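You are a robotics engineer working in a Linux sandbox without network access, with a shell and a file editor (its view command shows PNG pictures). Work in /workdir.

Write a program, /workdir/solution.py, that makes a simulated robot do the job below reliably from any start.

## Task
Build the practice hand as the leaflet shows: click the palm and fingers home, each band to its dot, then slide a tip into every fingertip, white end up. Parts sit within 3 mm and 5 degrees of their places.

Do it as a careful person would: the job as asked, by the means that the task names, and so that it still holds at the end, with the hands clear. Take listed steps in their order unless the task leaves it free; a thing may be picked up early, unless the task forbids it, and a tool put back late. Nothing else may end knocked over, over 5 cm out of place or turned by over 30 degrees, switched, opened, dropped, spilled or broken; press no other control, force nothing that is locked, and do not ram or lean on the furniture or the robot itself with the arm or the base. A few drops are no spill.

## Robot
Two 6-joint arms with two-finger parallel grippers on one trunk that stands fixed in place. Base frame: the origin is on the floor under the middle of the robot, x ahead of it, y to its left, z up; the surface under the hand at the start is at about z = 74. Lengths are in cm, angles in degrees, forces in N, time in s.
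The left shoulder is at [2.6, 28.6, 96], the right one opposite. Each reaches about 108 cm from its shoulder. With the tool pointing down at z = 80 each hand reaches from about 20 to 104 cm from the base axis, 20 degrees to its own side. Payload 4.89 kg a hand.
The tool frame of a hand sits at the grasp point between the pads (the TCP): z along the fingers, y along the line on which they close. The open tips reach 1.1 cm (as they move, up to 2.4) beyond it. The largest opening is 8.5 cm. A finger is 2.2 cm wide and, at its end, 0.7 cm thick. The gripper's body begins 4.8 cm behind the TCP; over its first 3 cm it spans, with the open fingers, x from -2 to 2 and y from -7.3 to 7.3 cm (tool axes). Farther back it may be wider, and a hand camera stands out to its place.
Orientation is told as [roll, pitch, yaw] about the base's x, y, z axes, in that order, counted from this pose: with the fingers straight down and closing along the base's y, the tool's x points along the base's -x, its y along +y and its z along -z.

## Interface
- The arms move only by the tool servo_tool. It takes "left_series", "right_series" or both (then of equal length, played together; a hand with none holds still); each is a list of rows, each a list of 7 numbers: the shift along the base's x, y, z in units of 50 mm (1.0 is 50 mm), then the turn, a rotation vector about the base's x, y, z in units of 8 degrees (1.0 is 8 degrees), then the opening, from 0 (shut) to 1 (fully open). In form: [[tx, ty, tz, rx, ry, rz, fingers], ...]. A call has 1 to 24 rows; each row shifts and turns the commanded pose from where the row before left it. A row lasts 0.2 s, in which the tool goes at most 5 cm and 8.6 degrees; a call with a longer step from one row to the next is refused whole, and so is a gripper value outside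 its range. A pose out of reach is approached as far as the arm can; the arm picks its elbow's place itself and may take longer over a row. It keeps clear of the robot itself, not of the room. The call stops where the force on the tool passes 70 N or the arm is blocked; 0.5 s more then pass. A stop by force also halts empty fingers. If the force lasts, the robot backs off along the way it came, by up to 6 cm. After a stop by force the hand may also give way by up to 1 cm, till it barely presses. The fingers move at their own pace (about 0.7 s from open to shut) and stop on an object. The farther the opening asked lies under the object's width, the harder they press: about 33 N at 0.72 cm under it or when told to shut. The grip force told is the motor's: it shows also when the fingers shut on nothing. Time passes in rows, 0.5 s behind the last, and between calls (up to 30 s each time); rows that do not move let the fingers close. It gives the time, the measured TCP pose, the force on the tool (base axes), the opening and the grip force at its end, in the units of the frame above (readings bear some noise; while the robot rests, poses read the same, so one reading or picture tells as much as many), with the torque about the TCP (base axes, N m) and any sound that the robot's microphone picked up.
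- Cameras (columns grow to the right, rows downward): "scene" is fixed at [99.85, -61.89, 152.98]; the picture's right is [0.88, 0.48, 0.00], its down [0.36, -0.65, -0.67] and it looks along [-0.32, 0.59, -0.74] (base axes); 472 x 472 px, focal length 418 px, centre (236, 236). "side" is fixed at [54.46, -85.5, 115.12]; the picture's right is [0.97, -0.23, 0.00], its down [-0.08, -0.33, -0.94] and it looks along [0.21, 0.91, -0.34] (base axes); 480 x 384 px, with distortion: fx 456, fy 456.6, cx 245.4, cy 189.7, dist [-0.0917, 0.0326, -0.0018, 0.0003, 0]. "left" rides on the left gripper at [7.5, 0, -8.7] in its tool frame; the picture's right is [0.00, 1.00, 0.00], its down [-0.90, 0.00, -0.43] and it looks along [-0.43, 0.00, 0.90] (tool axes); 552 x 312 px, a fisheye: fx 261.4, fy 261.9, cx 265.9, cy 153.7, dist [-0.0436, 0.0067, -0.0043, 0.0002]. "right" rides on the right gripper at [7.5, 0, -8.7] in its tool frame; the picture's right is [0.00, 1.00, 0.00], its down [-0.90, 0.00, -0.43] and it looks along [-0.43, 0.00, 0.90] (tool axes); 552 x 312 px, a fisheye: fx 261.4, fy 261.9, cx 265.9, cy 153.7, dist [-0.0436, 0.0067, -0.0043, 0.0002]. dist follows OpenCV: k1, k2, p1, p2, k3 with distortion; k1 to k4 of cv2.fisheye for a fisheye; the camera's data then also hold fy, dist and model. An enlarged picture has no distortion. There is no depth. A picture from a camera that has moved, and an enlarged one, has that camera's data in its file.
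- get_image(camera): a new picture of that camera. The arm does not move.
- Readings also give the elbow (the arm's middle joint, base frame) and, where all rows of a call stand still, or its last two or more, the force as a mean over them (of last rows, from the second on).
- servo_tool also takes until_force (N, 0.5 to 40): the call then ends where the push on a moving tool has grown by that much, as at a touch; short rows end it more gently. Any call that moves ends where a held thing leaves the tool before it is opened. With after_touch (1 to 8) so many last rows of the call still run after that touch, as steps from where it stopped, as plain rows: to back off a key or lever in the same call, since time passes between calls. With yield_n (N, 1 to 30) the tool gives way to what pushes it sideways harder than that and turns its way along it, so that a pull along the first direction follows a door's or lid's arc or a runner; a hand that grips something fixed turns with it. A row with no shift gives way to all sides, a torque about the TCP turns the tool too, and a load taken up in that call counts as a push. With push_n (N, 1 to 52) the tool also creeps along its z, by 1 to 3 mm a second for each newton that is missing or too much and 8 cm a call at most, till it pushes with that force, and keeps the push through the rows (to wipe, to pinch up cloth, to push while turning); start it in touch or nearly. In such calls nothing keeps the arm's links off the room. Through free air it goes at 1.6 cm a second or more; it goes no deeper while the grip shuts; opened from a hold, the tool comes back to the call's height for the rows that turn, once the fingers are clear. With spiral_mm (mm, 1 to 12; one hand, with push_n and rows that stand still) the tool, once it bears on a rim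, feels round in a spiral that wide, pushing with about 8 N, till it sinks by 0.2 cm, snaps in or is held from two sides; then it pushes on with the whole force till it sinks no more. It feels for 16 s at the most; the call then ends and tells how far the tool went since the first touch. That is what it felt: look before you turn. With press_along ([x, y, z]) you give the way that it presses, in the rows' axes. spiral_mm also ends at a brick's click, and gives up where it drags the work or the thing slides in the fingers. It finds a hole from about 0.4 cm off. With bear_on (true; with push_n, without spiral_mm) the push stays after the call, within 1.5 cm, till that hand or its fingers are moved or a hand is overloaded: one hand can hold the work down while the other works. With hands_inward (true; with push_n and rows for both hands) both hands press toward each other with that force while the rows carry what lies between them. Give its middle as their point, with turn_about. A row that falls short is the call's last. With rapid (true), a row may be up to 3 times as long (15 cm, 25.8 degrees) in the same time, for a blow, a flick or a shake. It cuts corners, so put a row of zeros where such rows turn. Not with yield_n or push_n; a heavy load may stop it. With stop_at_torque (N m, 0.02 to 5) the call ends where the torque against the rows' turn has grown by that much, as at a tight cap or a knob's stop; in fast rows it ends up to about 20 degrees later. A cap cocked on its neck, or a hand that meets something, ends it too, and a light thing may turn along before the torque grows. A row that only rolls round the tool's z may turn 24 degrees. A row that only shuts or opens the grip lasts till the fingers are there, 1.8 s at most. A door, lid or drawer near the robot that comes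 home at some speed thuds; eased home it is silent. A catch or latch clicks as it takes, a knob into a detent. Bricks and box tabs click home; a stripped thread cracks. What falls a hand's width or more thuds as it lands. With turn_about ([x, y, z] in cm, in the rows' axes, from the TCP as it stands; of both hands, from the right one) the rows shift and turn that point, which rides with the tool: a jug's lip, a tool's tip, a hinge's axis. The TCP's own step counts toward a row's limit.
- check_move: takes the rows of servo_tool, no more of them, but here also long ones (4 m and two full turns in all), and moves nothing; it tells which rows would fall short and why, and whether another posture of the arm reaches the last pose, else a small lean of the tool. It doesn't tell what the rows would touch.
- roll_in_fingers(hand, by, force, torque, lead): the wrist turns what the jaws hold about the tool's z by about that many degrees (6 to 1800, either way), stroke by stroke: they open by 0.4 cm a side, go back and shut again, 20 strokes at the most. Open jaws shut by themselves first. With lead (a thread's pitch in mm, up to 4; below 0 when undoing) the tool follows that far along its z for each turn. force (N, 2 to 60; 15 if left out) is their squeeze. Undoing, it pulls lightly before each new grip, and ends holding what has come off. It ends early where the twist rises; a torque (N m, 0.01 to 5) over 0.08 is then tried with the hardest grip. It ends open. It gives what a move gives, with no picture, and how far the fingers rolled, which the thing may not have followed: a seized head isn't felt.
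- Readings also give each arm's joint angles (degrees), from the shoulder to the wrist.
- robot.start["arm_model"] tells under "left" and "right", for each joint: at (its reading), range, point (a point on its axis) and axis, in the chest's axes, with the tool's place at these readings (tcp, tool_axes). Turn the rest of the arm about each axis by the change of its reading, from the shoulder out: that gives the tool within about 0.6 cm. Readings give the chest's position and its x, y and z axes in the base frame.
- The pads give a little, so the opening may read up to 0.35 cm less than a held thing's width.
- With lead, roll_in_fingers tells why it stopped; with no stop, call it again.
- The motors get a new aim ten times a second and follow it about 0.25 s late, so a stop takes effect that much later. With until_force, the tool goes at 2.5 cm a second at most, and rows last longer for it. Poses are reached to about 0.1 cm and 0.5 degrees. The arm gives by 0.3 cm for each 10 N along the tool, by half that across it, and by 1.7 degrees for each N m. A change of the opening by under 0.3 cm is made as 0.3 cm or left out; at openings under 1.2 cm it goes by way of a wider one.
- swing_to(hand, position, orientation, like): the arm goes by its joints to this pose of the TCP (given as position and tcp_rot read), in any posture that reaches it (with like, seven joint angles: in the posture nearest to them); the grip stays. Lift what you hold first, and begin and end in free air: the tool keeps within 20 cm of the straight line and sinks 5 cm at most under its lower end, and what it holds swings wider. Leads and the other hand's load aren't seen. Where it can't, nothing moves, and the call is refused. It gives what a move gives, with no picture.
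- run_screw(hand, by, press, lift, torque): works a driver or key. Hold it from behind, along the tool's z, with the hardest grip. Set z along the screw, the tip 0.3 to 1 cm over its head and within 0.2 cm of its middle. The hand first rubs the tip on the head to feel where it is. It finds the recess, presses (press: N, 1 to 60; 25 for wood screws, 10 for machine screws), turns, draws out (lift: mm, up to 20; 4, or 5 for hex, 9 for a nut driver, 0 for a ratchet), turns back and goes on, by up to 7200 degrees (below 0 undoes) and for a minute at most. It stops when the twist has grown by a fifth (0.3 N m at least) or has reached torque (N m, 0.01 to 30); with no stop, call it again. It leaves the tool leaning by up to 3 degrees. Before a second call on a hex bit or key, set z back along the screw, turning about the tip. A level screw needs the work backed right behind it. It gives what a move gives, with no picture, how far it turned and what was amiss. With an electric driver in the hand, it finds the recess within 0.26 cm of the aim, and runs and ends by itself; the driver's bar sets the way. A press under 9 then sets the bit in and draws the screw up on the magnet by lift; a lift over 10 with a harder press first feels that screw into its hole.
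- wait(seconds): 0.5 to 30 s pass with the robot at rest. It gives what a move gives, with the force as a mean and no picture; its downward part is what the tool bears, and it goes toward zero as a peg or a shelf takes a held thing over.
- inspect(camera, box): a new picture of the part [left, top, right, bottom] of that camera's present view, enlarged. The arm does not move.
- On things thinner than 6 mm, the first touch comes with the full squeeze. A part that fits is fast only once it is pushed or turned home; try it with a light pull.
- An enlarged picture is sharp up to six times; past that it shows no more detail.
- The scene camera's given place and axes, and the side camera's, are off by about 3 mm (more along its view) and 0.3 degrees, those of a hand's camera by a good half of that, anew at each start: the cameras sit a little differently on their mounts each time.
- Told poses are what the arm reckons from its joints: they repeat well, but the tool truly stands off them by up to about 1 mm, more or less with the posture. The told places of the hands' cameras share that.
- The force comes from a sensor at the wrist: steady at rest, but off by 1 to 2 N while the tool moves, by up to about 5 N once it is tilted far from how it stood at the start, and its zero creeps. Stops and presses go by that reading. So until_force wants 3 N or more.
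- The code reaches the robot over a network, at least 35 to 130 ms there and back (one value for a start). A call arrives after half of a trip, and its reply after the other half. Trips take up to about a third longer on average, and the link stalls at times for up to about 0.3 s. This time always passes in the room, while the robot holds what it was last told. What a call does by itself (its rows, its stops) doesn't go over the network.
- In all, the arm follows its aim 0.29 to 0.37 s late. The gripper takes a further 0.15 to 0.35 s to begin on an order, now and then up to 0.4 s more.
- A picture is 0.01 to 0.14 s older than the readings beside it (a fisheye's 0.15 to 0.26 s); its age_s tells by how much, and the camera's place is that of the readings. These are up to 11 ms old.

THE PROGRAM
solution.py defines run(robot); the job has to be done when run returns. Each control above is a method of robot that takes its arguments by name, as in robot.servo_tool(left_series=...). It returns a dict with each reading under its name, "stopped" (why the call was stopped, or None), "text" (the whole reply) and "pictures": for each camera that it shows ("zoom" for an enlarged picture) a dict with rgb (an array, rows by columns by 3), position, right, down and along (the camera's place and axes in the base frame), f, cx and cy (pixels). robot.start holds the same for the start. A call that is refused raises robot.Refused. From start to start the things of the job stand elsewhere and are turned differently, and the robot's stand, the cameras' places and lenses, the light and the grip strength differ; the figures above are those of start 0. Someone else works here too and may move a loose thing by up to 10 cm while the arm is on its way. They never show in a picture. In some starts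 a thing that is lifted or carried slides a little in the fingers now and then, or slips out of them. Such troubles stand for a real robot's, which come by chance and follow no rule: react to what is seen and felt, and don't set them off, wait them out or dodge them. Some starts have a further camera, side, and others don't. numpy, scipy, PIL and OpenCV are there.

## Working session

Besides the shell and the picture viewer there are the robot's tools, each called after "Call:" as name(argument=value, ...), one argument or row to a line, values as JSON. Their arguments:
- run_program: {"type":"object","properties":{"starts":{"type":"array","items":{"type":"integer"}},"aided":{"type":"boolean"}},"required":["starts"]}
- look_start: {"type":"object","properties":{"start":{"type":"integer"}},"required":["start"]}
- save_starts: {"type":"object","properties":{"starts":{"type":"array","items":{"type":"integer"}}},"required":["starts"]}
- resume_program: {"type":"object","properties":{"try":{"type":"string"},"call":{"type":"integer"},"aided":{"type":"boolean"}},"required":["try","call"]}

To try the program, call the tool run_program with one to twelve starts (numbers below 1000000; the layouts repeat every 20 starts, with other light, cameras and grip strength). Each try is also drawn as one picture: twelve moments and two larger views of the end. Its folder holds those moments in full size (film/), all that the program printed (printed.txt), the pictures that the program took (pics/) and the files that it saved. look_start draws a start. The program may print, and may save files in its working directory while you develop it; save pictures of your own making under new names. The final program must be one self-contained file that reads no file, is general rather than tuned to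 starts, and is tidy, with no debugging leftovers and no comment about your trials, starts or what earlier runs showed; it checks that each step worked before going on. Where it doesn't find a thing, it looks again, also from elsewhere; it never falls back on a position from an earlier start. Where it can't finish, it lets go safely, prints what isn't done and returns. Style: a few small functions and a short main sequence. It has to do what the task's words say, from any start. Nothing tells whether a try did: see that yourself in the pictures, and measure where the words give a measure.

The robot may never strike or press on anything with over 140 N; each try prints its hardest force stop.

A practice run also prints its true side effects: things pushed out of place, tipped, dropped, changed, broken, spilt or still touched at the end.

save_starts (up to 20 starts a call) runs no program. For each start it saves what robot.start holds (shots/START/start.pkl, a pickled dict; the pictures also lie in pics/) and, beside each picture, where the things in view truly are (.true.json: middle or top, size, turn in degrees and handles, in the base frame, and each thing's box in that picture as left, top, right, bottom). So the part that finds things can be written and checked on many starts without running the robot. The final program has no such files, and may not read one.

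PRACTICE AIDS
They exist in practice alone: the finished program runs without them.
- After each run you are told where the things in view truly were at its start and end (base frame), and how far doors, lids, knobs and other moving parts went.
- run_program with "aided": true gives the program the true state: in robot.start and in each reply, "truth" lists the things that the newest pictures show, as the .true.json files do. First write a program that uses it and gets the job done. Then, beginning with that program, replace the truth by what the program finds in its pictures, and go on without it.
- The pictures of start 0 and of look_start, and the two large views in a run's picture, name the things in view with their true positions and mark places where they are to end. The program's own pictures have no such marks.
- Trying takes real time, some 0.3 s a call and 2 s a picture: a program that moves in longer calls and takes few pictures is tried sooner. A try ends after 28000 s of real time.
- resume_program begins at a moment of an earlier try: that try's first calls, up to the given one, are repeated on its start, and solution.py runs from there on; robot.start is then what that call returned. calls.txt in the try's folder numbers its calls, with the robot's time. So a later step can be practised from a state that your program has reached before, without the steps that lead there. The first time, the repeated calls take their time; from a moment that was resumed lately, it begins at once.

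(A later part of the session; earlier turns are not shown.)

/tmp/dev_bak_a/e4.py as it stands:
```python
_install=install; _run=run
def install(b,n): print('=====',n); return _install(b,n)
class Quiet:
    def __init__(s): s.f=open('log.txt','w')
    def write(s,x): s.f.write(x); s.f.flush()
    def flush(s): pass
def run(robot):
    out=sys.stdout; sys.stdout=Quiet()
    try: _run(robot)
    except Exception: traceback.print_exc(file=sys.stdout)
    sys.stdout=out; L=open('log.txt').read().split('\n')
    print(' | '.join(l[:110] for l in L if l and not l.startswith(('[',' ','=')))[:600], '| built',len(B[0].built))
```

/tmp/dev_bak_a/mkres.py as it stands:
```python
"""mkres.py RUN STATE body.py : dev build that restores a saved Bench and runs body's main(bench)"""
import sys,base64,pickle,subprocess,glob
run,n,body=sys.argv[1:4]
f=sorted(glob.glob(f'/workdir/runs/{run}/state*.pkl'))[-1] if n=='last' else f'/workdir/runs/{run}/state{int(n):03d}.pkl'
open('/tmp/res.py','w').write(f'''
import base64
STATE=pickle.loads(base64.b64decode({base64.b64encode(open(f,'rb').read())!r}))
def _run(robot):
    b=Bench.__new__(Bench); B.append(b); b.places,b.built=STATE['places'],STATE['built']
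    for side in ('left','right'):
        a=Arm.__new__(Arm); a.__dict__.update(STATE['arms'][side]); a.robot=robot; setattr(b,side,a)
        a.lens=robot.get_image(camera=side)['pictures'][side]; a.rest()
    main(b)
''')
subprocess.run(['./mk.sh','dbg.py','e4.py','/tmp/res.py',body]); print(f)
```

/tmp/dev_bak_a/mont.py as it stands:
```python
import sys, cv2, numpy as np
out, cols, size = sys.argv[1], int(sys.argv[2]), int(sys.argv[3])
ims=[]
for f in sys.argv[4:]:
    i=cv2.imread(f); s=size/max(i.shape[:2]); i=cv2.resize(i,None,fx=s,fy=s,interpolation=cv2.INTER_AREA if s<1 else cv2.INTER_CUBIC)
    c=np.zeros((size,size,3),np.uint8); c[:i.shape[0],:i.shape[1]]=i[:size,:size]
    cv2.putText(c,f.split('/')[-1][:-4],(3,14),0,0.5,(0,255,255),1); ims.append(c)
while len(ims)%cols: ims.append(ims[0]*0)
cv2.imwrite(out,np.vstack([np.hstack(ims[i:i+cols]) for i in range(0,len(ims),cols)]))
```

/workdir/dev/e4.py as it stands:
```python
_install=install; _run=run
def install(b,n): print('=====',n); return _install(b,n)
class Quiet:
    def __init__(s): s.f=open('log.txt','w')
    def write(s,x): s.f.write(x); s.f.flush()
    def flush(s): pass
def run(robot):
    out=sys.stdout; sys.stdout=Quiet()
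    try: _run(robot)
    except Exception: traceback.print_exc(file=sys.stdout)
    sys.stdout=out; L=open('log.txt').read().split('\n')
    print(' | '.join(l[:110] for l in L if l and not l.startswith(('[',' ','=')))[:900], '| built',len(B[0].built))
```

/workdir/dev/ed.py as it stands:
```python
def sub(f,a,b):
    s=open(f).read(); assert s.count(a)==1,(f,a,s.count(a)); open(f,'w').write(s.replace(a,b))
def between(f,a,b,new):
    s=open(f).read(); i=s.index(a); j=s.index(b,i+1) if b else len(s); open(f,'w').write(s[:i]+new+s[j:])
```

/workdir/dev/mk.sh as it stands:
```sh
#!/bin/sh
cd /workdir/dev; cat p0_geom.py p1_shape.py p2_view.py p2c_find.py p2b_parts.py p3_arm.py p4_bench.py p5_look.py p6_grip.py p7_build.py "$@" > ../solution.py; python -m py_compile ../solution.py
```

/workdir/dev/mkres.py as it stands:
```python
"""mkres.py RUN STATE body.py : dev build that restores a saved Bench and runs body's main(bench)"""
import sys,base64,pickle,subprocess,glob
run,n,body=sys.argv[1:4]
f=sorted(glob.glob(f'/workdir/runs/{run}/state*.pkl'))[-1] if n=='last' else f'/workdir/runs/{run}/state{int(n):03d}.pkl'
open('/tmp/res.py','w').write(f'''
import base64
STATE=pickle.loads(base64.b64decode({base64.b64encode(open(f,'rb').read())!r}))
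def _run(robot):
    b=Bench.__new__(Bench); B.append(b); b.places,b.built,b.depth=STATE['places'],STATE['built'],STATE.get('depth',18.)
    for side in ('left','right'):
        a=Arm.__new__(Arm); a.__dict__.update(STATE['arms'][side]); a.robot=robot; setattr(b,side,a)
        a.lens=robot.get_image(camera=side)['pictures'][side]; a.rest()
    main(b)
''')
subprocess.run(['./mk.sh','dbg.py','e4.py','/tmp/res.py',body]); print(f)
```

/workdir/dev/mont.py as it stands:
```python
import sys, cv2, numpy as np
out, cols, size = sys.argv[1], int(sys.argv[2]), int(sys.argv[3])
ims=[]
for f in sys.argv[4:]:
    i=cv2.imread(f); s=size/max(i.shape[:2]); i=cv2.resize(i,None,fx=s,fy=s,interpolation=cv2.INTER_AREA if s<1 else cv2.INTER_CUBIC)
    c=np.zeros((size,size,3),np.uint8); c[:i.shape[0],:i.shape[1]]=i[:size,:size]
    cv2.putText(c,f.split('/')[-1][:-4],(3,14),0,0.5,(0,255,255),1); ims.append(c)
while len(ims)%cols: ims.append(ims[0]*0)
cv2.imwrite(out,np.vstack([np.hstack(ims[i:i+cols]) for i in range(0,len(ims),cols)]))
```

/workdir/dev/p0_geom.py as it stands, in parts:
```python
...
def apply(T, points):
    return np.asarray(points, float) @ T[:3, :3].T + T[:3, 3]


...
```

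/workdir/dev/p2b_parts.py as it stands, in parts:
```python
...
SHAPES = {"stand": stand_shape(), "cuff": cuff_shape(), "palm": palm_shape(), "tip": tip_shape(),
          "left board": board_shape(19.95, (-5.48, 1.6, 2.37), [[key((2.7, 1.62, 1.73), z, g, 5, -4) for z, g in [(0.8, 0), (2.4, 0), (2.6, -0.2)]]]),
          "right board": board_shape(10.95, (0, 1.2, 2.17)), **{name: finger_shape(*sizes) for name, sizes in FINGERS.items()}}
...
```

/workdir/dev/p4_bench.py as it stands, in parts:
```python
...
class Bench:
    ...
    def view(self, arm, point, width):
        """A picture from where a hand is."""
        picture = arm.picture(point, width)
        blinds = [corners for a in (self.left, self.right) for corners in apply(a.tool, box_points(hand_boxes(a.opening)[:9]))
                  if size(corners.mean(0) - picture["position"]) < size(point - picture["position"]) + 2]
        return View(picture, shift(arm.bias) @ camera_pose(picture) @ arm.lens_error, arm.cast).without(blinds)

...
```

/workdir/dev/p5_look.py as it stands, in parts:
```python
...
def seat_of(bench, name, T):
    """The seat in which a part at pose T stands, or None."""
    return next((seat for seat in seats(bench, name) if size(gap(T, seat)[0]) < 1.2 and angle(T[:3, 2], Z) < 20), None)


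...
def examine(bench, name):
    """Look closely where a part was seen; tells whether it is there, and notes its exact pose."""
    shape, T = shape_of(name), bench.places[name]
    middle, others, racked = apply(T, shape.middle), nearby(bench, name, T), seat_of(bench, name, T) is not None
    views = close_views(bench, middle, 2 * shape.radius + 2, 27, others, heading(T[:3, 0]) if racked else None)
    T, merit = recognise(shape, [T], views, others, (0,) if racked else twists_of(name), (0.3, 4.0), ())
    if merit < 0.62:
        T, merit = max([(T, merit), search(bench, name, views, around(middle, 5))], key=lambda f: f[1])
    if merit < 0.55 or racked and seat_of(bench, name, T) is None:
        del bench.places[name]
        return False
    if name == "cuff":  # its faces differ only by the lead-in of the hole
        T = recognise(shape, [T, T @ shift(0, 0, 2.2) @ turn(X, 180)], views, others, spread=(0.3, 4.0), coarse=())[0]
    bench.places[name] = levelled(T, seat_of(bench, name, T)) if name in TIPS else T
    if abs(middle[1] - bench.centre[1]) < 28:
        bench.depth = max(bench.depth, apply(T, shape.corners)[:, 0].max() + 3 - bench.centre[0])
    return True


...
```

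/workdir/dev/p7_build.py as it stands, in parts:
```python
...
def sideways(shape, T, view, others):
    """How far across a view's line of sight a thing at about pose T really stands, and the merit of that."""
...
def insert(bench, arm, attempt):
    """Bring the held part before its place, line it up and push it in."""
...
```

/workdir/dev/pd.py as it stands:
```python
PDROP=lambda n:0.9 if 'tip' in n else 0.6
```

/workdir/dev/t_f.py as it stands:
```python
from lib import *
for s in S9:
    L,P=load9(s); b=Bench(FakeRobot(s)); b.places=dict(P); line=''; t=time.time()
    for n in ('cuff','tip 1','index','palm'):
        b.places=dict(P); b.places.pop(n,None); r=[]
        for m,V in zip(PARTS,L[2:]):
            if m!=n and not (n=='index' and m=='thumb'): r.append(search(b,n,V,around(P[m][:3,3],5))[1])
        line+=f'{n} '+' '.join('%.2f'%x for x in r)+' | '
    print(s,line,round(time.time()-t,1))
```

```bash
cd /workdir/dev; python t_r.py; python t_f.py; sed -n '251,300p' ../runs/027_start87/log.txt | cut -c1-170 | grep -v "insert/measure"; ls ../runs/027_start87/state*
```

```text
4 0.71 0.84 0.86 0.83 0.85 0.87 0.87 0.85 0.85 0.87 0.86 0.82  | 0.74 | 0.87 | 0.90  false:0.26 0.19 0.00 0.14 13.8
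13 0.74 0.77 0.84 0.82 0.85 0.86 0.85 0.86 0.88 0.85 0.85 0.82  | 0.73 | 0.89 | 0.80  false:0.00 0.21 0.00 0.13 11.1
14 0.79 0.85 0.89 0.86 0.86 0.88 0.87 0.84 0.84 0.82 0.83 0.79  | 0.85 | 0.91 | 0.87  false:0.11 0.03 0.00 0.25 11.9
15 0.65 0.82 0.89 0.82 0.82 0.88 0.89 0.86 0.82 0.84 0.83 0.80  | 0.75 | 0.92 | 0.87  false:0.00 0.45 0.00 0.14 10.4
16 0.81 0.87 0.90 0.83 0.86 0.85 0.87 0.83 0.86 0.81 0.86 0.80  | 0.85 | 0.92 | 0.89  false:0.12 0.22 0.00 0.44 12.3
17 0.70 0.70 0.90 0.79 0.83 0.85 0.88 0.82 0.82 0.85 0.85 0.79  | 0.73 | 0.93 | 0.91  false:0.20 0.49 0.00 0.31 12.9
18 0.74 0.86 0.82 0.76 0.82 0.82 0.84 0.84 0.83 0.86 0.86 0.82  | 0.82 | 0.87 | 0.87  false:0.00 0.18 0.00 0.25 10.8
19 0.81 0.87 0.90 0.86 0.89 0.87 0.88 0.86 0.86 0.85 0.87 0.83  | 0.84 | 0.89 | 0.81  false:0.00 0.27 0.00 0.46 9.9
0 0.85 0.04; 0.94 0.10; 0.83 0.08; 
1 0.78 0.12; 0.88 0.06; 0.87 0.07; 
2 0.79 0.09; 0.82 0.11; 0.81 0.13; 
3 0.80 0.13; 0.93 0.12; 0.89 0.14; 
5 0.84 0.05; 0.91 0.06; 0.81 0.05; 
6 0.78 0.19; 0.91 0.21; 0.87 0.16; 
7 0.86 0.03; 0.90 0.09; 0.89 0.15; 
8 0.79 0.11; 0.90 0.14; 0.89 0.15; 
9 0.84 0.16; 0.88 0.12; 0.83 0.08; 
10 0.79 0.06; 0.89 0.06; 0.87 0.11; 
11 0.76 0.11; 0.86 0.11; 0.85 0.15; 
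12 0.80 0.09; 0.88 0.14; 0.86 0.15; 
4 cuff 0.25 0.12 | tip 1 0.00 0.00 0.07 | index 0.00 0.00 | palm 0.00 0.03 |  7.1
13 cuff 0.22 0.15 | tip 1 0.00 0.00 0.13 | index 0.12 0.02 | palm 0.00 0.19 |  11.2
14 cuff 0.22 0.21 | tip 1 0.00 0.00 0.28 | index 0.09 0.00 | palm 0.00 0.07 |  8.2
15 cuff 0.01 0.01 | tip 1 0.00 0.00 0.00 | index 0.06 0.00 | palm 0.00 0.02 |  7.3
16 cuff 0.84 0.12 | tip 1 0.00 0.00 0.00 | index 0.10 0.06 | palm 0.31 0.02 |  10.4
17 cuff 0.25 0.36 | tip 1 0.29 0.00 0.00 | index 0.26 0.02 | palm 0.02 0.01 |  11.9
18 cuff 0.02 0.17 | tip 1 0.00 0.00 0.27 | index 0.00 0.00 | palm 0.00 0.14 |  6.7
19 cuff 0.04 0.04 | tip 1 0.00 0.00 0.00 | index 0.00 0.00 | palm 0.00 0.01 |  6.7
===== tip 1
[162] pick/examine merit 0.53 moved [-0.08 -0.02 -0.25] [ 0.2   1.23 -0.17] []
[163] pick/examine merit 0.63 moved [-0.13 -0.01 -0.02] [-0.31 -2.05  0.24] []
[164] pick/take/sideways merit 0.65 moved [-0.07  0.02  0.  ] [ 0.  0. -0.] []
  t1355 pick/take/creep right 12 {'until_force': 5} went [ 0.06  0.37 -3.48] at [ 63.73 -19.25  80.05] F [1.1 0.9 1.3] open 1.28 0.0 
  t1356 pick/take right 2 {} went [0.01 0.   0.01] at [ 63.74 -19.25  80.06] F [1.5 0.7 1.4] open 0.19 30.1 
DROP tip 1 [ 67.  12. 100.]
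  t1366 insert right 2 {} went [ 0.   -0.01  0.  ] at [ 66.96  11.85 100.21] F [1.  0.8 0.8] open 0.0 28.9 
tip 1: the right hand did not get to its place (dropped)
[165] recover/follow_stand merit 0.63 moved [ 0.03 -0.   -0.  ] [ 0.   -0.   -0.28] []
[166] pick/examine merit 0.73 moved [-0.03  0.03  0.01] [ 0.91 -0.71 -0.69] []
[167] pick/take/sideways merit 0.59 moved [0.04 0.11 0.04] [-0. -0. -0.] []
  t1423 pick/take/creep right 12 {'until_force': 5} went [-0.12  0.42 -3.29] at [ 64.01 -14.11  80.36] F [1.  1.1 0.9] open 1.28 0.0 
  t1425 pick/take right 2 {} went [0.01 0.   0.  ] at [ 64.02 -14.11  80.36] F [1.5 0.6 1.1] open 0.19 29.3 
  t1443 insert/creep right 20 {'until_force': 4} went [ 5.82 -0.02 -0.62] at [72.83 12.08 99.65] F [0.5 0.7 1. ] open 0.19 29.1 
  t1449 insert right 13 {'until_force': 4} went [ 0.26  0.03 -1.48] at [73.1  12.12 98.21] F [1.3 0.9 1.3] open 0.19 29.3 
  t1451 insert/push right 8 {'push_n': 5, 'press_along': [0, 0, -1]} went [ 0.    0.   -0.01] at [73.1  12.12 98.2 ] F [1.3 0.9 4.9] open 0.19 29.3 
[176] check_built/sideways merit 0.85 moved [-0.02  0.05 -0.06] [-0.  0. -0.] []
[177] check_built/sideways merit 0.71 moved [0.   0.02 0.05] [ 0. -0.  0.] []
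[178] check_built merit 0.73 moved [ 0.01  0.01 -0.  ] [-1.25 -1.38 -3.51] []
===== tip 3
[179] pick/examine merit 0.40 moved [-0.17  0.03  0.37] [ 1.37 -7.06  6.67] []
[180] pick/examine merit 0.58 moved [-0.18  0.01 -0.14] [-0.31 -5.74  3.02] []
[181] pick/examine merit 0.12 moved [-0.11 -0.03  0.  ] [ 0.03 -0.49  0.29] []
[182] pick/take/sideways merit 0.50 moved [-0.16  0.02 -0.02] [ 0.  0. -0.] []
  t1488 pick/take/creep right 12 {'until_force': 5} went [ 0.45  0.03 -3.63] at [63.42 -9.21 79.92] F [0.2 1.  0.6] open 1.28 0.0 
  t1490 pick/take right 2 {} went [-0.01  0.    0.  ] at [63.41 -9.21 79.92] F [0.2 1.1 0.9] open 0.19 29.4 
  t1508 insert/creep right 20 {'until_force': 4} went [ 5.76 -0.04 -0.65] at [72.85  7.47 99.24] F [1.2 0.2 0.8] open 0.19 29.4 
  t1512 insert right 12 {'until_force': 4} went [ 0.24  0.11 -1.36] at [73.09  7.58 97.87] F [1.  0.4 0.8] open 0.19 29.2 
  t1515 insert/push right 8 {'push_n': 5, 'press_along': [0, 0, -1]} went [-0.01  0.   -0.05] at [73.08  7.58 97.82] F [0.8 0.4 6.1] open 0.19 29.9 
[191] check_built/sideways merit 0.79 moved [-0.05  0.02 -0.09] [ 0. -0. -0.] []
[192] check_built/sideways merit 0.76 moved [ 0.01 -0.05  0.02] [-0.  0.  0.] []
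[193] check_built merit 0.70 moved [ 0.02  0.01 -0.02] [-0.24  0.2  -2.68] []
===== tip 5
../runs/027_start87/state083.pkl
../runs/027_start87/state087.pkl
../runs/027_start87/state113.pkl
../runs/027_start87/state164.pkl
../runs/027_start87/state197.pkl
../runs/027_start87/state199.pkl
../runs/027_start87/state201.pkl
../runs/027_start87/state203.pkl
../runs/027_start87/state205.pkl
../runs/027_start87/state207.pkl
../runs/027_start87/state209.pkl
../runs/027_start87/state211.pkl
../runs/027_start87/state213.pkl
```

```bash
cd /workdir/runs; for d in 032_*; do awk '/^=====/{t=($2=="tip")} t&&/pick\/examine/{if(!p)printf "%s ",$4; p=1; next} {p=0} END{print ""}' $d/log.txt; done; sed -n '300,312p' 027_start87/log.txt | cut -c1-170; awk '$2>1545 && $2<1575' 027_start87/calls.txt
```

```text
0.73 0.63 0.31 0.74 0.58 0.34 0.73 0.64 0.64 0.61 
0.72 0.72 0.72 0.71 0.40 0.80 0.26 0.83 
0.66 0.73 0.58 0.71 0.55 0.71 0.72 
0.69 0.75 0.75 0.74 0.59 
0.75 0.36 0.51 0.73 0.55 0.75 0.77 0.53 0.76 
0.73 0.73 0.74 0.73 0.73 0.74 0.73 0.73 0.74 0.73 0.54 0.54 0.76 
0.76 0.74 0.77 0.75 0.74 0.73 0.74 
0.72 0.74 0.71 0.49 0.71 
===== tip 5
[194] pick merit 0.02 moved [-0.21  0.08  0.06] [0.47 2.78 0.23] []
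[195] pick merit 0.02 moved [-0.24 -0.01  0.08] [0.3 3.5 0. ] []
[196] pick merit 0.02 moved [ 0.06 -0.   -0.07] [-0.19 -1.26  0.01] []
[197] pick merit 0.03 moved [ 0.08 -0.09 -0.07] [ 0.46 -0.8   0.09] []
tip 5: it is not to be seen
[198] recover/follow_stand merit 0.33 moved [ 0.01  0.   -0.01] [  0.     0.   -13.23] []
[199] recover/follow_stand merit 0.19 moved [ 0.38 -0.34 -0.  ] [-0.   -0.   10.12] []
tip 5: the stand is not to be seen
[200] recover/follow_stand merit 0.34 moved [ 0.02  0.01 -0.01] [ 0.    0.   -7.33] []
[201] recover/follow_stand merit 0.19 moved [ 0.42 -0.43  0.  ] [-0.   -0.    9.55] []
tip 5: the stand is not to be seen
[202] recover/follow_stand merit 0.36 moved [ 0.02  0.01 -0.01] [  0.     0.   -15.98] []
759 1545.3 s wait
760 1545.4 s inspect
761 1549.8 s servo_tool
762 1550.8 s wait
763 1550.9 s inspect
764 1554.1 s servo_tool
765 1555.2 s wait
766 1555.2 s inspect
767 1558.9 s servo_tool
768 1559.9 s wait
769 1560.0 s inspect
770 1564.2 s servo_tool
771 1565.2 s wait
772 1565.3 s inspect
773 1568.9 s servo_tool
774 1569.9 s wait
775 1570.0 s inspect
776 1570.7 s inspect
777 1570.8 s inspect
778 1573.9 s servo_tool
```

```bash
cd /workdir/dev; awk '$2>1486 && $2<1497' ../runs/027_start87/calls.txt; cat > b6.py <<'EOF'
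def main(b):
    a=b.right; a.holds=None; P=b.places['right board']; print('tool',a.tool[:3,3])
    for w in (10,14,20):
        v=b.view(a,apply(P,[0.05,10,1]),w); print('w',w,sideways(SHAPES['right board'],P,v,()))
EOF
python mkres.py 027_start87 164 b6.py
```

```text
723 1487.8 s servo_tool
724 1489.5 s servo_tool
725 1491.6 s servo_tool
726 1492.7 s wait
727 1495.7 s servo_tool
/workdir/runs/027_start87/state164.pkl
```

Call:
resume_program(
  try="027_start87",
  call=726,
)

```text
start 87: the program ran to its end; ended at 1495 s after 7 calls; force stops 0; side effects: hand tip0 is still touched; picture: runs/033_start87/film.png
truly, at the start (base frame, cm): hand stand middle [73.3, 9.0, 77.1], turned -90.0 degrees; gold wrist cuff middle [77.7, 43.9, 75.9], turned 99.0 degrees; long french tip middle [64.1, -8.8, 77.0], turned -91.0 degrees; long french tip middle [64.0, -13.8, 77.0], turned -91.0 degrees; long french tip middle [64.1, -18.8, 77.0], turned -91.0 degrees; long french tip middle [64.0, -23.8, 77.0], turned -91.0 degrees; practice palm middle [79.6, 28.9, 76.4], turned -20.0 degrees; practice thumb middle [65.2, 54.6, 75.0], turned -38.0 degrees; index finger middle [63.7, 28.8, 79.4], turned -91.0 degrees; middle finger middle [63.9, 33.8, 79.8], turned -91.0 degrees; ring finger middle [64.2, 48.8, 79.5], turned -91.0 degrees; little finger middle [64.0, 38.8, 78.7], turned -91.0 degrees; left practice hand parts board middle [69.5, 38.7, 75.3], turned -91.0 degrees; right practice hand parts board middle [64.0, -18.8, 75.1], turned -91.0 degrees
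truly, at the end (base frame, cm): hand stand middle [73.3, 9.0, 77.1], turned -90.0 degrees; gold wrist cuff middle [73.3, 9.0, 76.7], turned -90.0 degrees; long french tip middle [63.6, -8.8, 81.0], turned -88.0 degrees; long french tip middle [66.9, 12.2, 74.5], turned -55.0 degrees; long french tip middle [73.0, 5.7, 93.3], turned -89.0 degrees; practice palm middle [73.3, 10.3, 82.7], turned -90.0 degrees; practice thumb middle [73.3, 14.8, 85.2], turned -90.0 degrees; index finger middle [73.3, 12.3, 90.6], turned -90.0 degrees; middle finger middle [73.3, 10.1, 91.0], turned -90.0 degrees; ring finger middle [73.3, 7.9, 90.7], turned -90.0 degrees; little finger middle [73.3, 5.7, 89.9], turned -90.0 degrees; right practice hand parts board middle [63.9, -18.5, 77.3], turned -89.0 degrees; left practice hand parts board middle [69.5, 38.6, 75.3], turned -91.0 degrees; practice hand leaflet middle [107.4, -3.6, 87.3], turned -71.0 degrees
tool [63.4  -9.21 83.94] | w 10 (array([ 0.22, -0.01,  0.02]), 0.25032445369941636) | w 14 (array([ 0.22, -0.01,  0.02]), 0.17108160716454532) | w 20 (array([ 0.21, -0.03,  0.02]), 0.20335014352291234) | built 9
```

```bash
cd /workdir/dev; cat > /tmp/e.py <<'EOF'
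import sys; sys.path.insert(0,'/workdir/dev')
from ed import *
sub('p5_look.py','''    if merit < 0.55 or racked and seat_of(bench, name, T) is None:
''','''    if merit < 0.55 - 0.1 * racked or racked and seat_of(bench, name, T) is None:
''')
EOF
python /tmp/e.py; ./mk.sh dbg.py e4.py pd.py drop.py
```

```text
(no output)
```

Call:
run_program(
  starts=[122,123,125,126,128,130],
)

```text
start 122: the program ran to its end; ended at 38 s after 19 calls; force stops 0; side effects: none; picture: runs/034_start122/film.png
truly, at the start (base frame, cm): hand stand middle [58.3, 9.0, 77.1], turned -90.0 degrees; gold wrist cuff middle [56.6, 46.7, 75.9], turned -61.0 degrees; long french tip middle [53.1, -9.5, 77.0], turned -111.0 degrees; long french tip middle [51.3, -14.2, 77.0], turned -111.0 degrees; long french tip middle [49.7, -18.9, 77.0], turned -111.0 degrees; long french tip middle [47.9, -23.6, 77.0], turned -111.0 degrees; long french tip middle [46.0, -28.2, 77.0], turned -111.0 degrees; practice palm middle [64.5, 31.8, 76.5], turned 7.0 degrees; practice thumb middle [47.0, 39.2, 75.8], turned 92.0 degrees; index finger middle [50.7, 28.9, 79.4], turned -88.0 degrees; middle finger middle [50.5, 33.8, 79.8], turned -88.0 degrees; ring finger middle [49.9, 48.8, 79.5], turned -88.0 degrees; little finger middle [50.3, 38.8, 78.7], turned -88.0 degrees; left practice hand parts board middle [55.8, 39.0, 75.3], turned -88.0 degrees; right practice hand parts board middle [49.6, -18.9, 75.1], turned -111.0 degrees; practice hand leaflet middle [93.6, 19.7, 87.3], turned -101.0 degrees
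truly, at the end (base frame, cm): hand stand middle [58.3, 9.0, 77.1], turned -90.0 degrees; gold wrist cuff middle [56.6, 46.7, 75.9], turned -61.0 degrees; long french tip middle [53.1, -9.5, 77.0], turned -111.0 degrees; long french tip middle [51.3, -14.2, 77.0], turned -111.0 degrees; long french tip middle [49.7, -18.9, 77.0], turned -111.0 degrees; long french tip middle [47.9, -23.6, 77.0], turned -111.0 degrees; long french tip middle [46.0, -28.2, 77.0], turned -111.0 degrees; practice palm middle [64.5, 31.8, 76.5], turned 7.0 degrees; practice thumb middle [47.0, 39.2, 75.8], turned 92.0 degrees; index finger middle [50.7, 28.9, 79.4], turned -88.0 degrees; middle finger middle [50.5, 33.8, 79.8], turned -88.0 degrees; ring finger middle [49.9, 48.8, 79.5], turned -88.0 degrees; little finger middle [50.3, 38.8, 78.7], turned -88.0 degrees; left practice hand parts board middle [55.8, 39.0, 75.3], turned -88.0 degrees; right practice hand parts board middle [49.6, -18.9, 75.1], turned -111.0 degrees
the stand does not look as it should; not done: palm, cuff,  | built 0

start 123: the program ran to its end; ended at 1933 s after 972 calls; force stops 0; side effects: none; picture: runs/034_start123/film.png
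truly, at the start (base frame, cm): hand stand middle [73.3, 14.0, 77.1], turned -90.0 degrees; gold wrist cuff middle [89.8, 59.6, 75.1], turned -89.0 degrees; long french tip middle [66.3, -4.4, 77.0], turned -111.0 degrees; long french tip middle [64.6, -9.1, 77.0], turned -111.0 degrees; long french tip middle [62.9, -13.8, 77.0], turned -111.0 degrees; long french tip middle [61.1, -18.5, 77.0], turned -111.0 degrees; long french tip middle [59.2, -23.1, 77.0], turned -111.0 degrees; practice palm middle [72.2, 36.2, 79.7], turned -40.0 degrees; practice thumb middle [59.5, 55.7, 75.8], turned 66.0 degrees; index finger middle [63.8, 33.2, 79.4], turned -90.0 degrees; middle finger middle [63.8, 38.2, 79.8], turned -90.0 degrees; ring finger middle [63.8, 53.2, 79.5], turned -90.0 degrees; little finger middle [63.8, 43.2, 78.7], turned -90.0 degrees; left practice hand parts board middle [69.3, 43.2, 75.3], turned -90.0 degrees; right practice hand parts board middle [62.8, -13.8, 75.1], turned -111.0 degrees
truly, at the end (base frame, cm): hand stand middle [73.3, 14.0, 77.1], turned -90.0 degrees; gold wrist cuff middle [73.3, 14.0, 76.7], turned -90.0 degrees; long french tip middle [73.0, 19.8, 88.5], turned -90.0 degrees; long french tip middle [73.0, 10.7, 93.3], turned -90.0 degrees; long french tip middle [73.0, 12.9, 94.9], turned -90.0 degrees; long french tip middle [73.0, 17.3, 94.7], turned -89.0 degrees; long french tip middle [73.0, 15.1, 95.5], turned -90.0 degrees; practice palm middle [73.3, 15.3, 82.7], turned -90.0 degrees; practice thumb middle [73.3, 19.8, 85.2], turned -90.0 degrees; index finger middle [73.3, 17.3, 90.6], turned -90.0 degrees; middle finger middle [73.3, 15.1, 91.0], turned -90.0 degrees; ring finger middle [73.3, 12.9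, 90.7], turned -90.0 degrees; little finger middle [73.3, 10.7, 89.9], turned -89.0 degrees; left practice hand parts board middle [69.2, 43.2, 75.3], turned -90.0 degrees; right practice hand parts board middle [62.8, -13.8, 75.1], turned -111.0 degrees
DROP thumb [59. 48. 91.] | DROP ring [67. 16. 97.] | DROP little [66. 19. 97.] | DROP tip 2 [66. 17. 96.] | DROP tip 2 [66. 11. 96.] | DROP tip 1 [66.  5. 96.] | DROP tip 5 [ 67.  15. 101.] | built 12

start 125: the program ran to its end; ended at 2301 s after 1153 calls; force stops 0; side effects: none; picture: runs/034_start125/film.png
truly, at the start (base frame, cm): hand stand middle [78.3, 9.0, 77.1], turned -90.0 degrees; gold wrist cuff middle [81.9, 50.9, 75.9], turned -26.0 degrees; long french tip middle [72.0, -9.8, 77.0], turned -70.0 degrees; long french tip middle [73.7, -14.5, 77.0], turned -70.0 degrees; long french tip middle [75.6, -19.2, 77.0], turned -70.0 degrees; long french tip middle [77.3, -23.8, 77.0], turned -70.0 degrees; long french tip middle [78.9, -28.6, 77.0], turned -70.0 degrees; practice palm middle [75.8, 28.9, 76.5], turned -91.0 degrees; practice thumb middle [58.2, 32.8, 75.0], turned 28.0 degrees; index finger middle [68.8, 28.2, 79.4], turned -90.0 degrees; middle finger middle [68.8, 33.2, 79.8], turned -90.0 degrees; ring finger middle [68.8, 48.2, 79.5], turned -90.0 degrees; little finger middle [68.8, 38.2, 78.7], turned -90.0 degrees; left practice hand parts board middle [74.3, 38.2, 75.3], turned -90.0 degrees; right practice hand parts board middle [75.5, -19.2, 75.1], turned -70.0 degrees
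truly, at the end (base frame, cm): hand stand middle [78.3, 9.0, 77.1], turned -90.0 degrees; gold wrist cuff middle [78.3, 9.0, 76.7], turned -90.0 degrees; long french tip middle [78.0, 5.7, 93.3], turned -90.0 degrees; long french tip middle [78.1, 14.8, 88.5], turned -90.0 degrees; long french tip middle [78.0, 10.1, 95.5], turned -90.0 degrees; long french tip middle [78.0, 7.9, 94.9], turned 90.0 degrees; long french tip middle [78.0, 12.3, 94.7], turned 90.0 degrees; practice palm middle [78.3, 10.3, 82.7], turned -90.0 degrees; practice thumb middle [78.3, 14.8, 85.2], turned -90.0 degrees; index finger middle [78.3, 12.3, 90.6], turned -91.0 degrees; middle finger middle [78.3, 10.1, 91.0], turned -90.0 degrees; ring finger middle [78.3, 7.9, 90.7], turned -90.0 degrees; little finger middle [78.3, 5.7, 89.9], turned -90.0 degrees; left practice hand parts board middle [74.3, 38.2, 75.3], turned -90.0 degrees
DROP cuff [73. 13. 88.] | DROP palm [81. 28. 94.] | DROP ring [72.  8. 97.] | DROP ring [67.  4. 89.] | DROP little [71. 19. 97.] | DROP tip 2 [71. -4. 93.] | DROP tip 3 [ 76. -13.  91.] | DROP tip 1 [ 72.  12. 100.] | tip 1: the right hand did not get to its place (stopped in r | DROP tip 4 [71. -0. 96.] | built 12

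start 126: the program ran to its end; ended at 3176 s after 1582 calls; force stops 0; side effects: none; picture: runs/034_start126/film.png
truly, at the start (base frame, cm): hand stand middle [68.3, -1.0, 77.1], turned -90.0 degrees; gold wrist cuff middle [69.6, 40.3, 75.9], turned 39.0 degrees; long french tip middle [56.5, -18.3, 77.0], turned -81.0 degrees; long french tip middle [57.3, -23.3, 77.0], turned -81.0 degrees; long french tip middle [58.2, -28.2, 77.0], turned -81.0 degrees; long french tip middle [58.9, -33.1, 77.0], turned -81.0 degrees; long french tip middle [59.6, -38.1, 77.0], turned -81.0 degrees; practice palm middle [74.1, 23.1, 76.5], turned 39.0 degrees; practice thumb middle [52.6, 36.2, 75.0], turned -122.0 degrees; index finger middle [58.7, 18.8, 79.4], turned -92.0 degrees; middle finger middle [58.9, 23.8, 79.8], turned -92.0 degrees; ring finger middle [59.4, 38.8, 79.5], turned -92.0 degrees; little finger middle [59.1, 28.8, 78.7], turned -92.0 degrees; left practice hand parts board middle [64.6, 28.6, 75.3], turned -92.0 degrees; right practice hand parts board middle [58.1, -28.2, 75.1], turned -81.0 degrees
truly, at the end (base frame, cm): hand stand middle [68.3, -1.0, 77.1], turned -90.0 degrees; gold wrist cuff middle [68.3, -1.0, 76.7], turned -90.0 degrees; long french tip middle [68.0, 4.8, 88.5], turned -90.0 degrees; long french tip middle [68.0, 2.3, 94.7], turned -90.0 degrees; long french tip middle [68.0, -2.1, 94.9], turned -89.0 degrees; long french tip middle [68.0, 0.1, 95.5], turned -89.0 degrees; long french tip middle [68.0, -4.3, 93.3], turned -90.0 degrees; practice palm middle [68.3, 0.3, 82.7], turned -90.0 degrees; practice thumb middle [68.3, 4.8, 85.2], turned -90.0 degrees; index finger middle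 [68.3, 2.3, 90.6], turned -90.0 degrees; middle finger middle [68.3, 0.1, 91.0], turned -89.0 degrees; ring finger middle [68.3, -2.1, 90.7], turned -89.0 degrees; little finger middle [68.3, -4.3, 89.9], turned -90.0 degrees; right practice hand parts board middle [57.7, -28.3, 75.1], turned -82.0 degrees; left practice hand parts board middle [64.6, 28.7, 75.3], turned -92.0 degrees
DROP cuff [62. -0. 91.] | DROP cuff [57.  4. 87.] | DROP palm [ 60. -11.  93.] | DROP thumb [53. 37. 93.] | DROP thumb [54. 31. 93.] | DROP middle [62.  0. 98.] | DROP ring [62. -2. 97.] | DROP little [62. -1. 98.] | DROP little [64. 11. 98.] | DROP little [58. -3. 97.] | DROP little [59. -3. 97.] | DROP tip 2 [ 59. -37.  96.] | DROP tip 2 [61. -8. 96.] | DROP tip 3 [ 59. -19.  91.] | DROP tip 3 [60. -9. 93.] | DROP tip 5 [54. -5. 89.] | DROP tip 5 [57.  2. 90.] | built 12

start 128: the program ran to its end; ended at 1954 s after 974 calls; force stops 0; side effects: none; picture: runs/034_start128/film.png
truly, at the start (base frame, cm): hand stand middle [73.3, -1.0, 77.1], turned -90.0 degrees; gold wrist cuff middle [80.0, 43.6, 75.1], turned 171.0 degrees; long french tip middle [73.8, -20.6, 77.0], turned -111.0 degrees; long french tip middle [72.0, -25.3, 77.0], turned -111.0 degrees; long french tip middle [70.4, -30.0, 77.0], turned -111.0 degrees; long french tip middle [68.6, -34.7, 77.0], turned -111.0 degrees; long french tip middle [66.7, -39.3, 77.0], turned -111.0 degrees; practice palm middle [80.0, 21.2, 76.4], turned 122.0 degrees; practice thumb middle [57.1, 14.7, 75.0], turned 58.0 degrees; index finger middle [63.8, 18.2, 79.4], turned -90.0 degrees; middle finger middle [63.8, 23.2, 79.8], turned -90.0 degrees; ring finger middle [63.8, 38.2, 79.5], turned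 -90.0 degrees; little finger middle [63.8, 28.2, 78.7], turned -90.0 degrees; right practice hand parts board middle [70.3, -30.0, 75.1], turned -111.0 degrees; left practice hand parts board middle [69.3, 28.2, 75.3], turned -90.0 degrees
truly, at the end (base frame, cm): hand stand middle [73.3, -0.9, 77.1], turned -90.0 degrees; gold wrist cuff middle [73.3, -0.9, 76.7], turned -90.0 degrees; long french tip middle [73.0, 0.2, 95.5], turned 90.0 degrees; long french tip middle [73.1, 2.3, 94.7], turned 90.0 degrees; long french tip middle [73.1, 4.9, 88.5], turned -90.0 degrees; long french tip middle [73.0, -4.2, 93.3], turned -90.0 degrees; long french tip middle [73.0, -2.1, 94.9], turned -90.0 degrees; practice palm middle [73.3, 0.3, 82.7], turned -91.0 degrees; practice thumb middle [73.3, 4.8, 85.2], turned -90.0 degrees; index finger middle [73.3, 2.4, 90.6], turned -90.0 degrees; middle finger middle [73.3, 0.2, 91.0], turned -90.0 degrees; ring finger middle [73.3, -2.0, 90.7], turned -90.0 degrees; little finger middle [73.3, -4.2, 89.9], turned -89.0 degrees; left practice hand parts board middle [69.3, 28.2, 75.3], turned -90.0 degrees; right practice hand parts board middle [70.5, -30.0, 75.1], turned -111.0 degrees
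DROP palm [65.  3. 89.] | DROP ring [66.  9. 96.] | DROP ring [65.  6. 89.] | DROP little [66.  9. 98.] | DROP tip 2 [67.  3. 96.] | DROP tip 2 [ 70. -10.  99.] | DROP tip 2 [ 67.   5. 102.] | built 12

start 130: the program ran to its end; ended at 3570 s after 1614 calls; force stops 0; side effects: none; picture: runs/034_start130/film.png
truly, at the start (base frame, cm): hand stand middle [73.3, -1.0, 77.1], turned -90.0 degrees; gold wrist cuff middle [77.8, 44.7, 75.1], turned 158.0 degrees; long french tip middle [72.1, -20.7, 77.0], turned -95.0 degrees; long french tip middle [71.6, -25.7, 77.0], turned -95.0 degrees; long french tip middle [71.3, -30.7, 77.0], turned -95.0 degrees; long french tip middle [70.9, -35.7, 77.0], turned -95.0 degrees; long french tip middle [70.3, -40.7, 77.0], turned -95.0 degrees; practice palm middle [80.0, 27.7, 76.5], turned -158.0 degrees; practice thumb middle [59.9, 18.6, 75.8], turned -169.0 degrees; index finger middle [63.8, 18.2, 79.4], turned -90.0 degrees; middle finger middle [63.8, 23.2, 79.8], turned -90.0 degrees; ring finger middle [63.8, 38.2, 79.5], turned -90.0 degrees; little finger middle [63.8, 28.2, 78.7], turned -90.0 degrees; left practice hand parts board middle [69.3, 28.2, 75.3], turned -90.0 degrees; right practice hand parts board middle [71.3, -30.7, 75.1], turned -95.0 degrees
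truly, at the end (base frame, cm): hand stand middle [73.3, -1.0, 77.1], turned -90.0 degrees; gold wrist cuff middle [73.3, -1.0, 76.7], turned -90.0 degrees; long french tip middle [73.0, 4.8, 88.5], turned -90.0 degrees; long french tip middle [73.0, -4.2, 93.3], turned -90.0 degrees; long french tip middle [72.9, -2.1, 94.9], turned -89.0 degrees; long french tip middle [73.0, 0.1, 95.5], turned -90.0 degrees; long french tip middle [73.0, 2.3, 94.7], turned -89.0 degrees; practice palm middle [73.3, 0.3, 82.7], turned -90.0 degrees; practice thumb middle [73.3, 4.8, 85.2], turned -90.0 degrees; index finger middle [73.3, 2.3, 90.6], turned -90.0 degrees; middle finger middle [73.3, 0.1, 91.0], turned -90.0 degrees; ring finger middle [73.3, -2.1, 90.7], turned -89.0 degrees; little finger middle [73.3, -4.3, 89.9], turned -90.0 degrees; left practice hand parts board middle [69.3, 28.2, 75.3], turned -90.0 degrees; right practice hand parts board middle [71.1, -30.7, 75.1], turned -95.0 degrees
DROP cuff [77. 43. 90.] | DROP palm [80. 23. 97.] | thumb: it has shifted in the jaws | DROP index [67.  2. 97.] | DROP ring [67. -2. 97.] | ring: no grip fits on it+++ | DROP little [65. 16. 98.] | little: it does not go in | DROP tip 4 [ 69. -28.  99.] | DROP tip 4 [ 72. -20.  94.] | DROP tip 2 [67. -5. 99.] | DROP tip 1 [ 67.   3. 100.] | DROP tip 5 [62.  2. 90.] | DROP tip 3 [62.  2. 90.] | built 12
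```

```bash
cd /workdir/runs; cat 034_start122/log.txt; cat 034_start122/calls.txt; ls 034_start122/pics; cd ../dev; python mont.py /workdir/v/a.jpg 3 400 ../runs/034_start122/pics/*zoom.png; cd ../runs; grep -h " pick/sideways" 034*/log.txt | awk '{print $4}' | sort | tr '\n' ' '
```

```text
the stand does not look as it should; not done: palm, cuff, thumb, index, middle, ring, little, tip 1, tip 2, tip 3, tip 4, tip 5
1 2.5 s servo_tool
2 5.0 s servo_tool
3 6.1 s wait
4 6.1 s inspect
5 9.1 s servo_tool
6 10.2 s wait
7 10.2 s inspect
8 12.9 s servo_tool
9 14.0 s wait
10 14.0 s inspect
11 19.9 s servo_tool
12 22.4 s servo_tool
13 23.5 s wait
14 23.5 s inspect
15 29.1 s servo_tool
16 31.8 s servo_tool
17 32.9 s wait
18 33.0 s inspect
19 38.0 s servo_tool
000_left.json
000_left.png
000_right.json
000_right.png
000_scene.json
000_scene.png
000_side.json
000_side.png
005_zoom.json
005_zoom.png
009_zoom.json
009_zoom.png
012_zoom.json
012_zoom.png
017_zoom.json
017_zoom.png
022_zoom.json
022_zoom.png
0.56 0.67 0.71 0.71 0.73 0.73 0.76 0.77 0.77 0.80 0.82 0.83 0.84 0.87 0.87 0.87 0.88 0.88 0.88 0.89 0.91 0.91 0.93 0.93 0.93 0.94 0.97 
```

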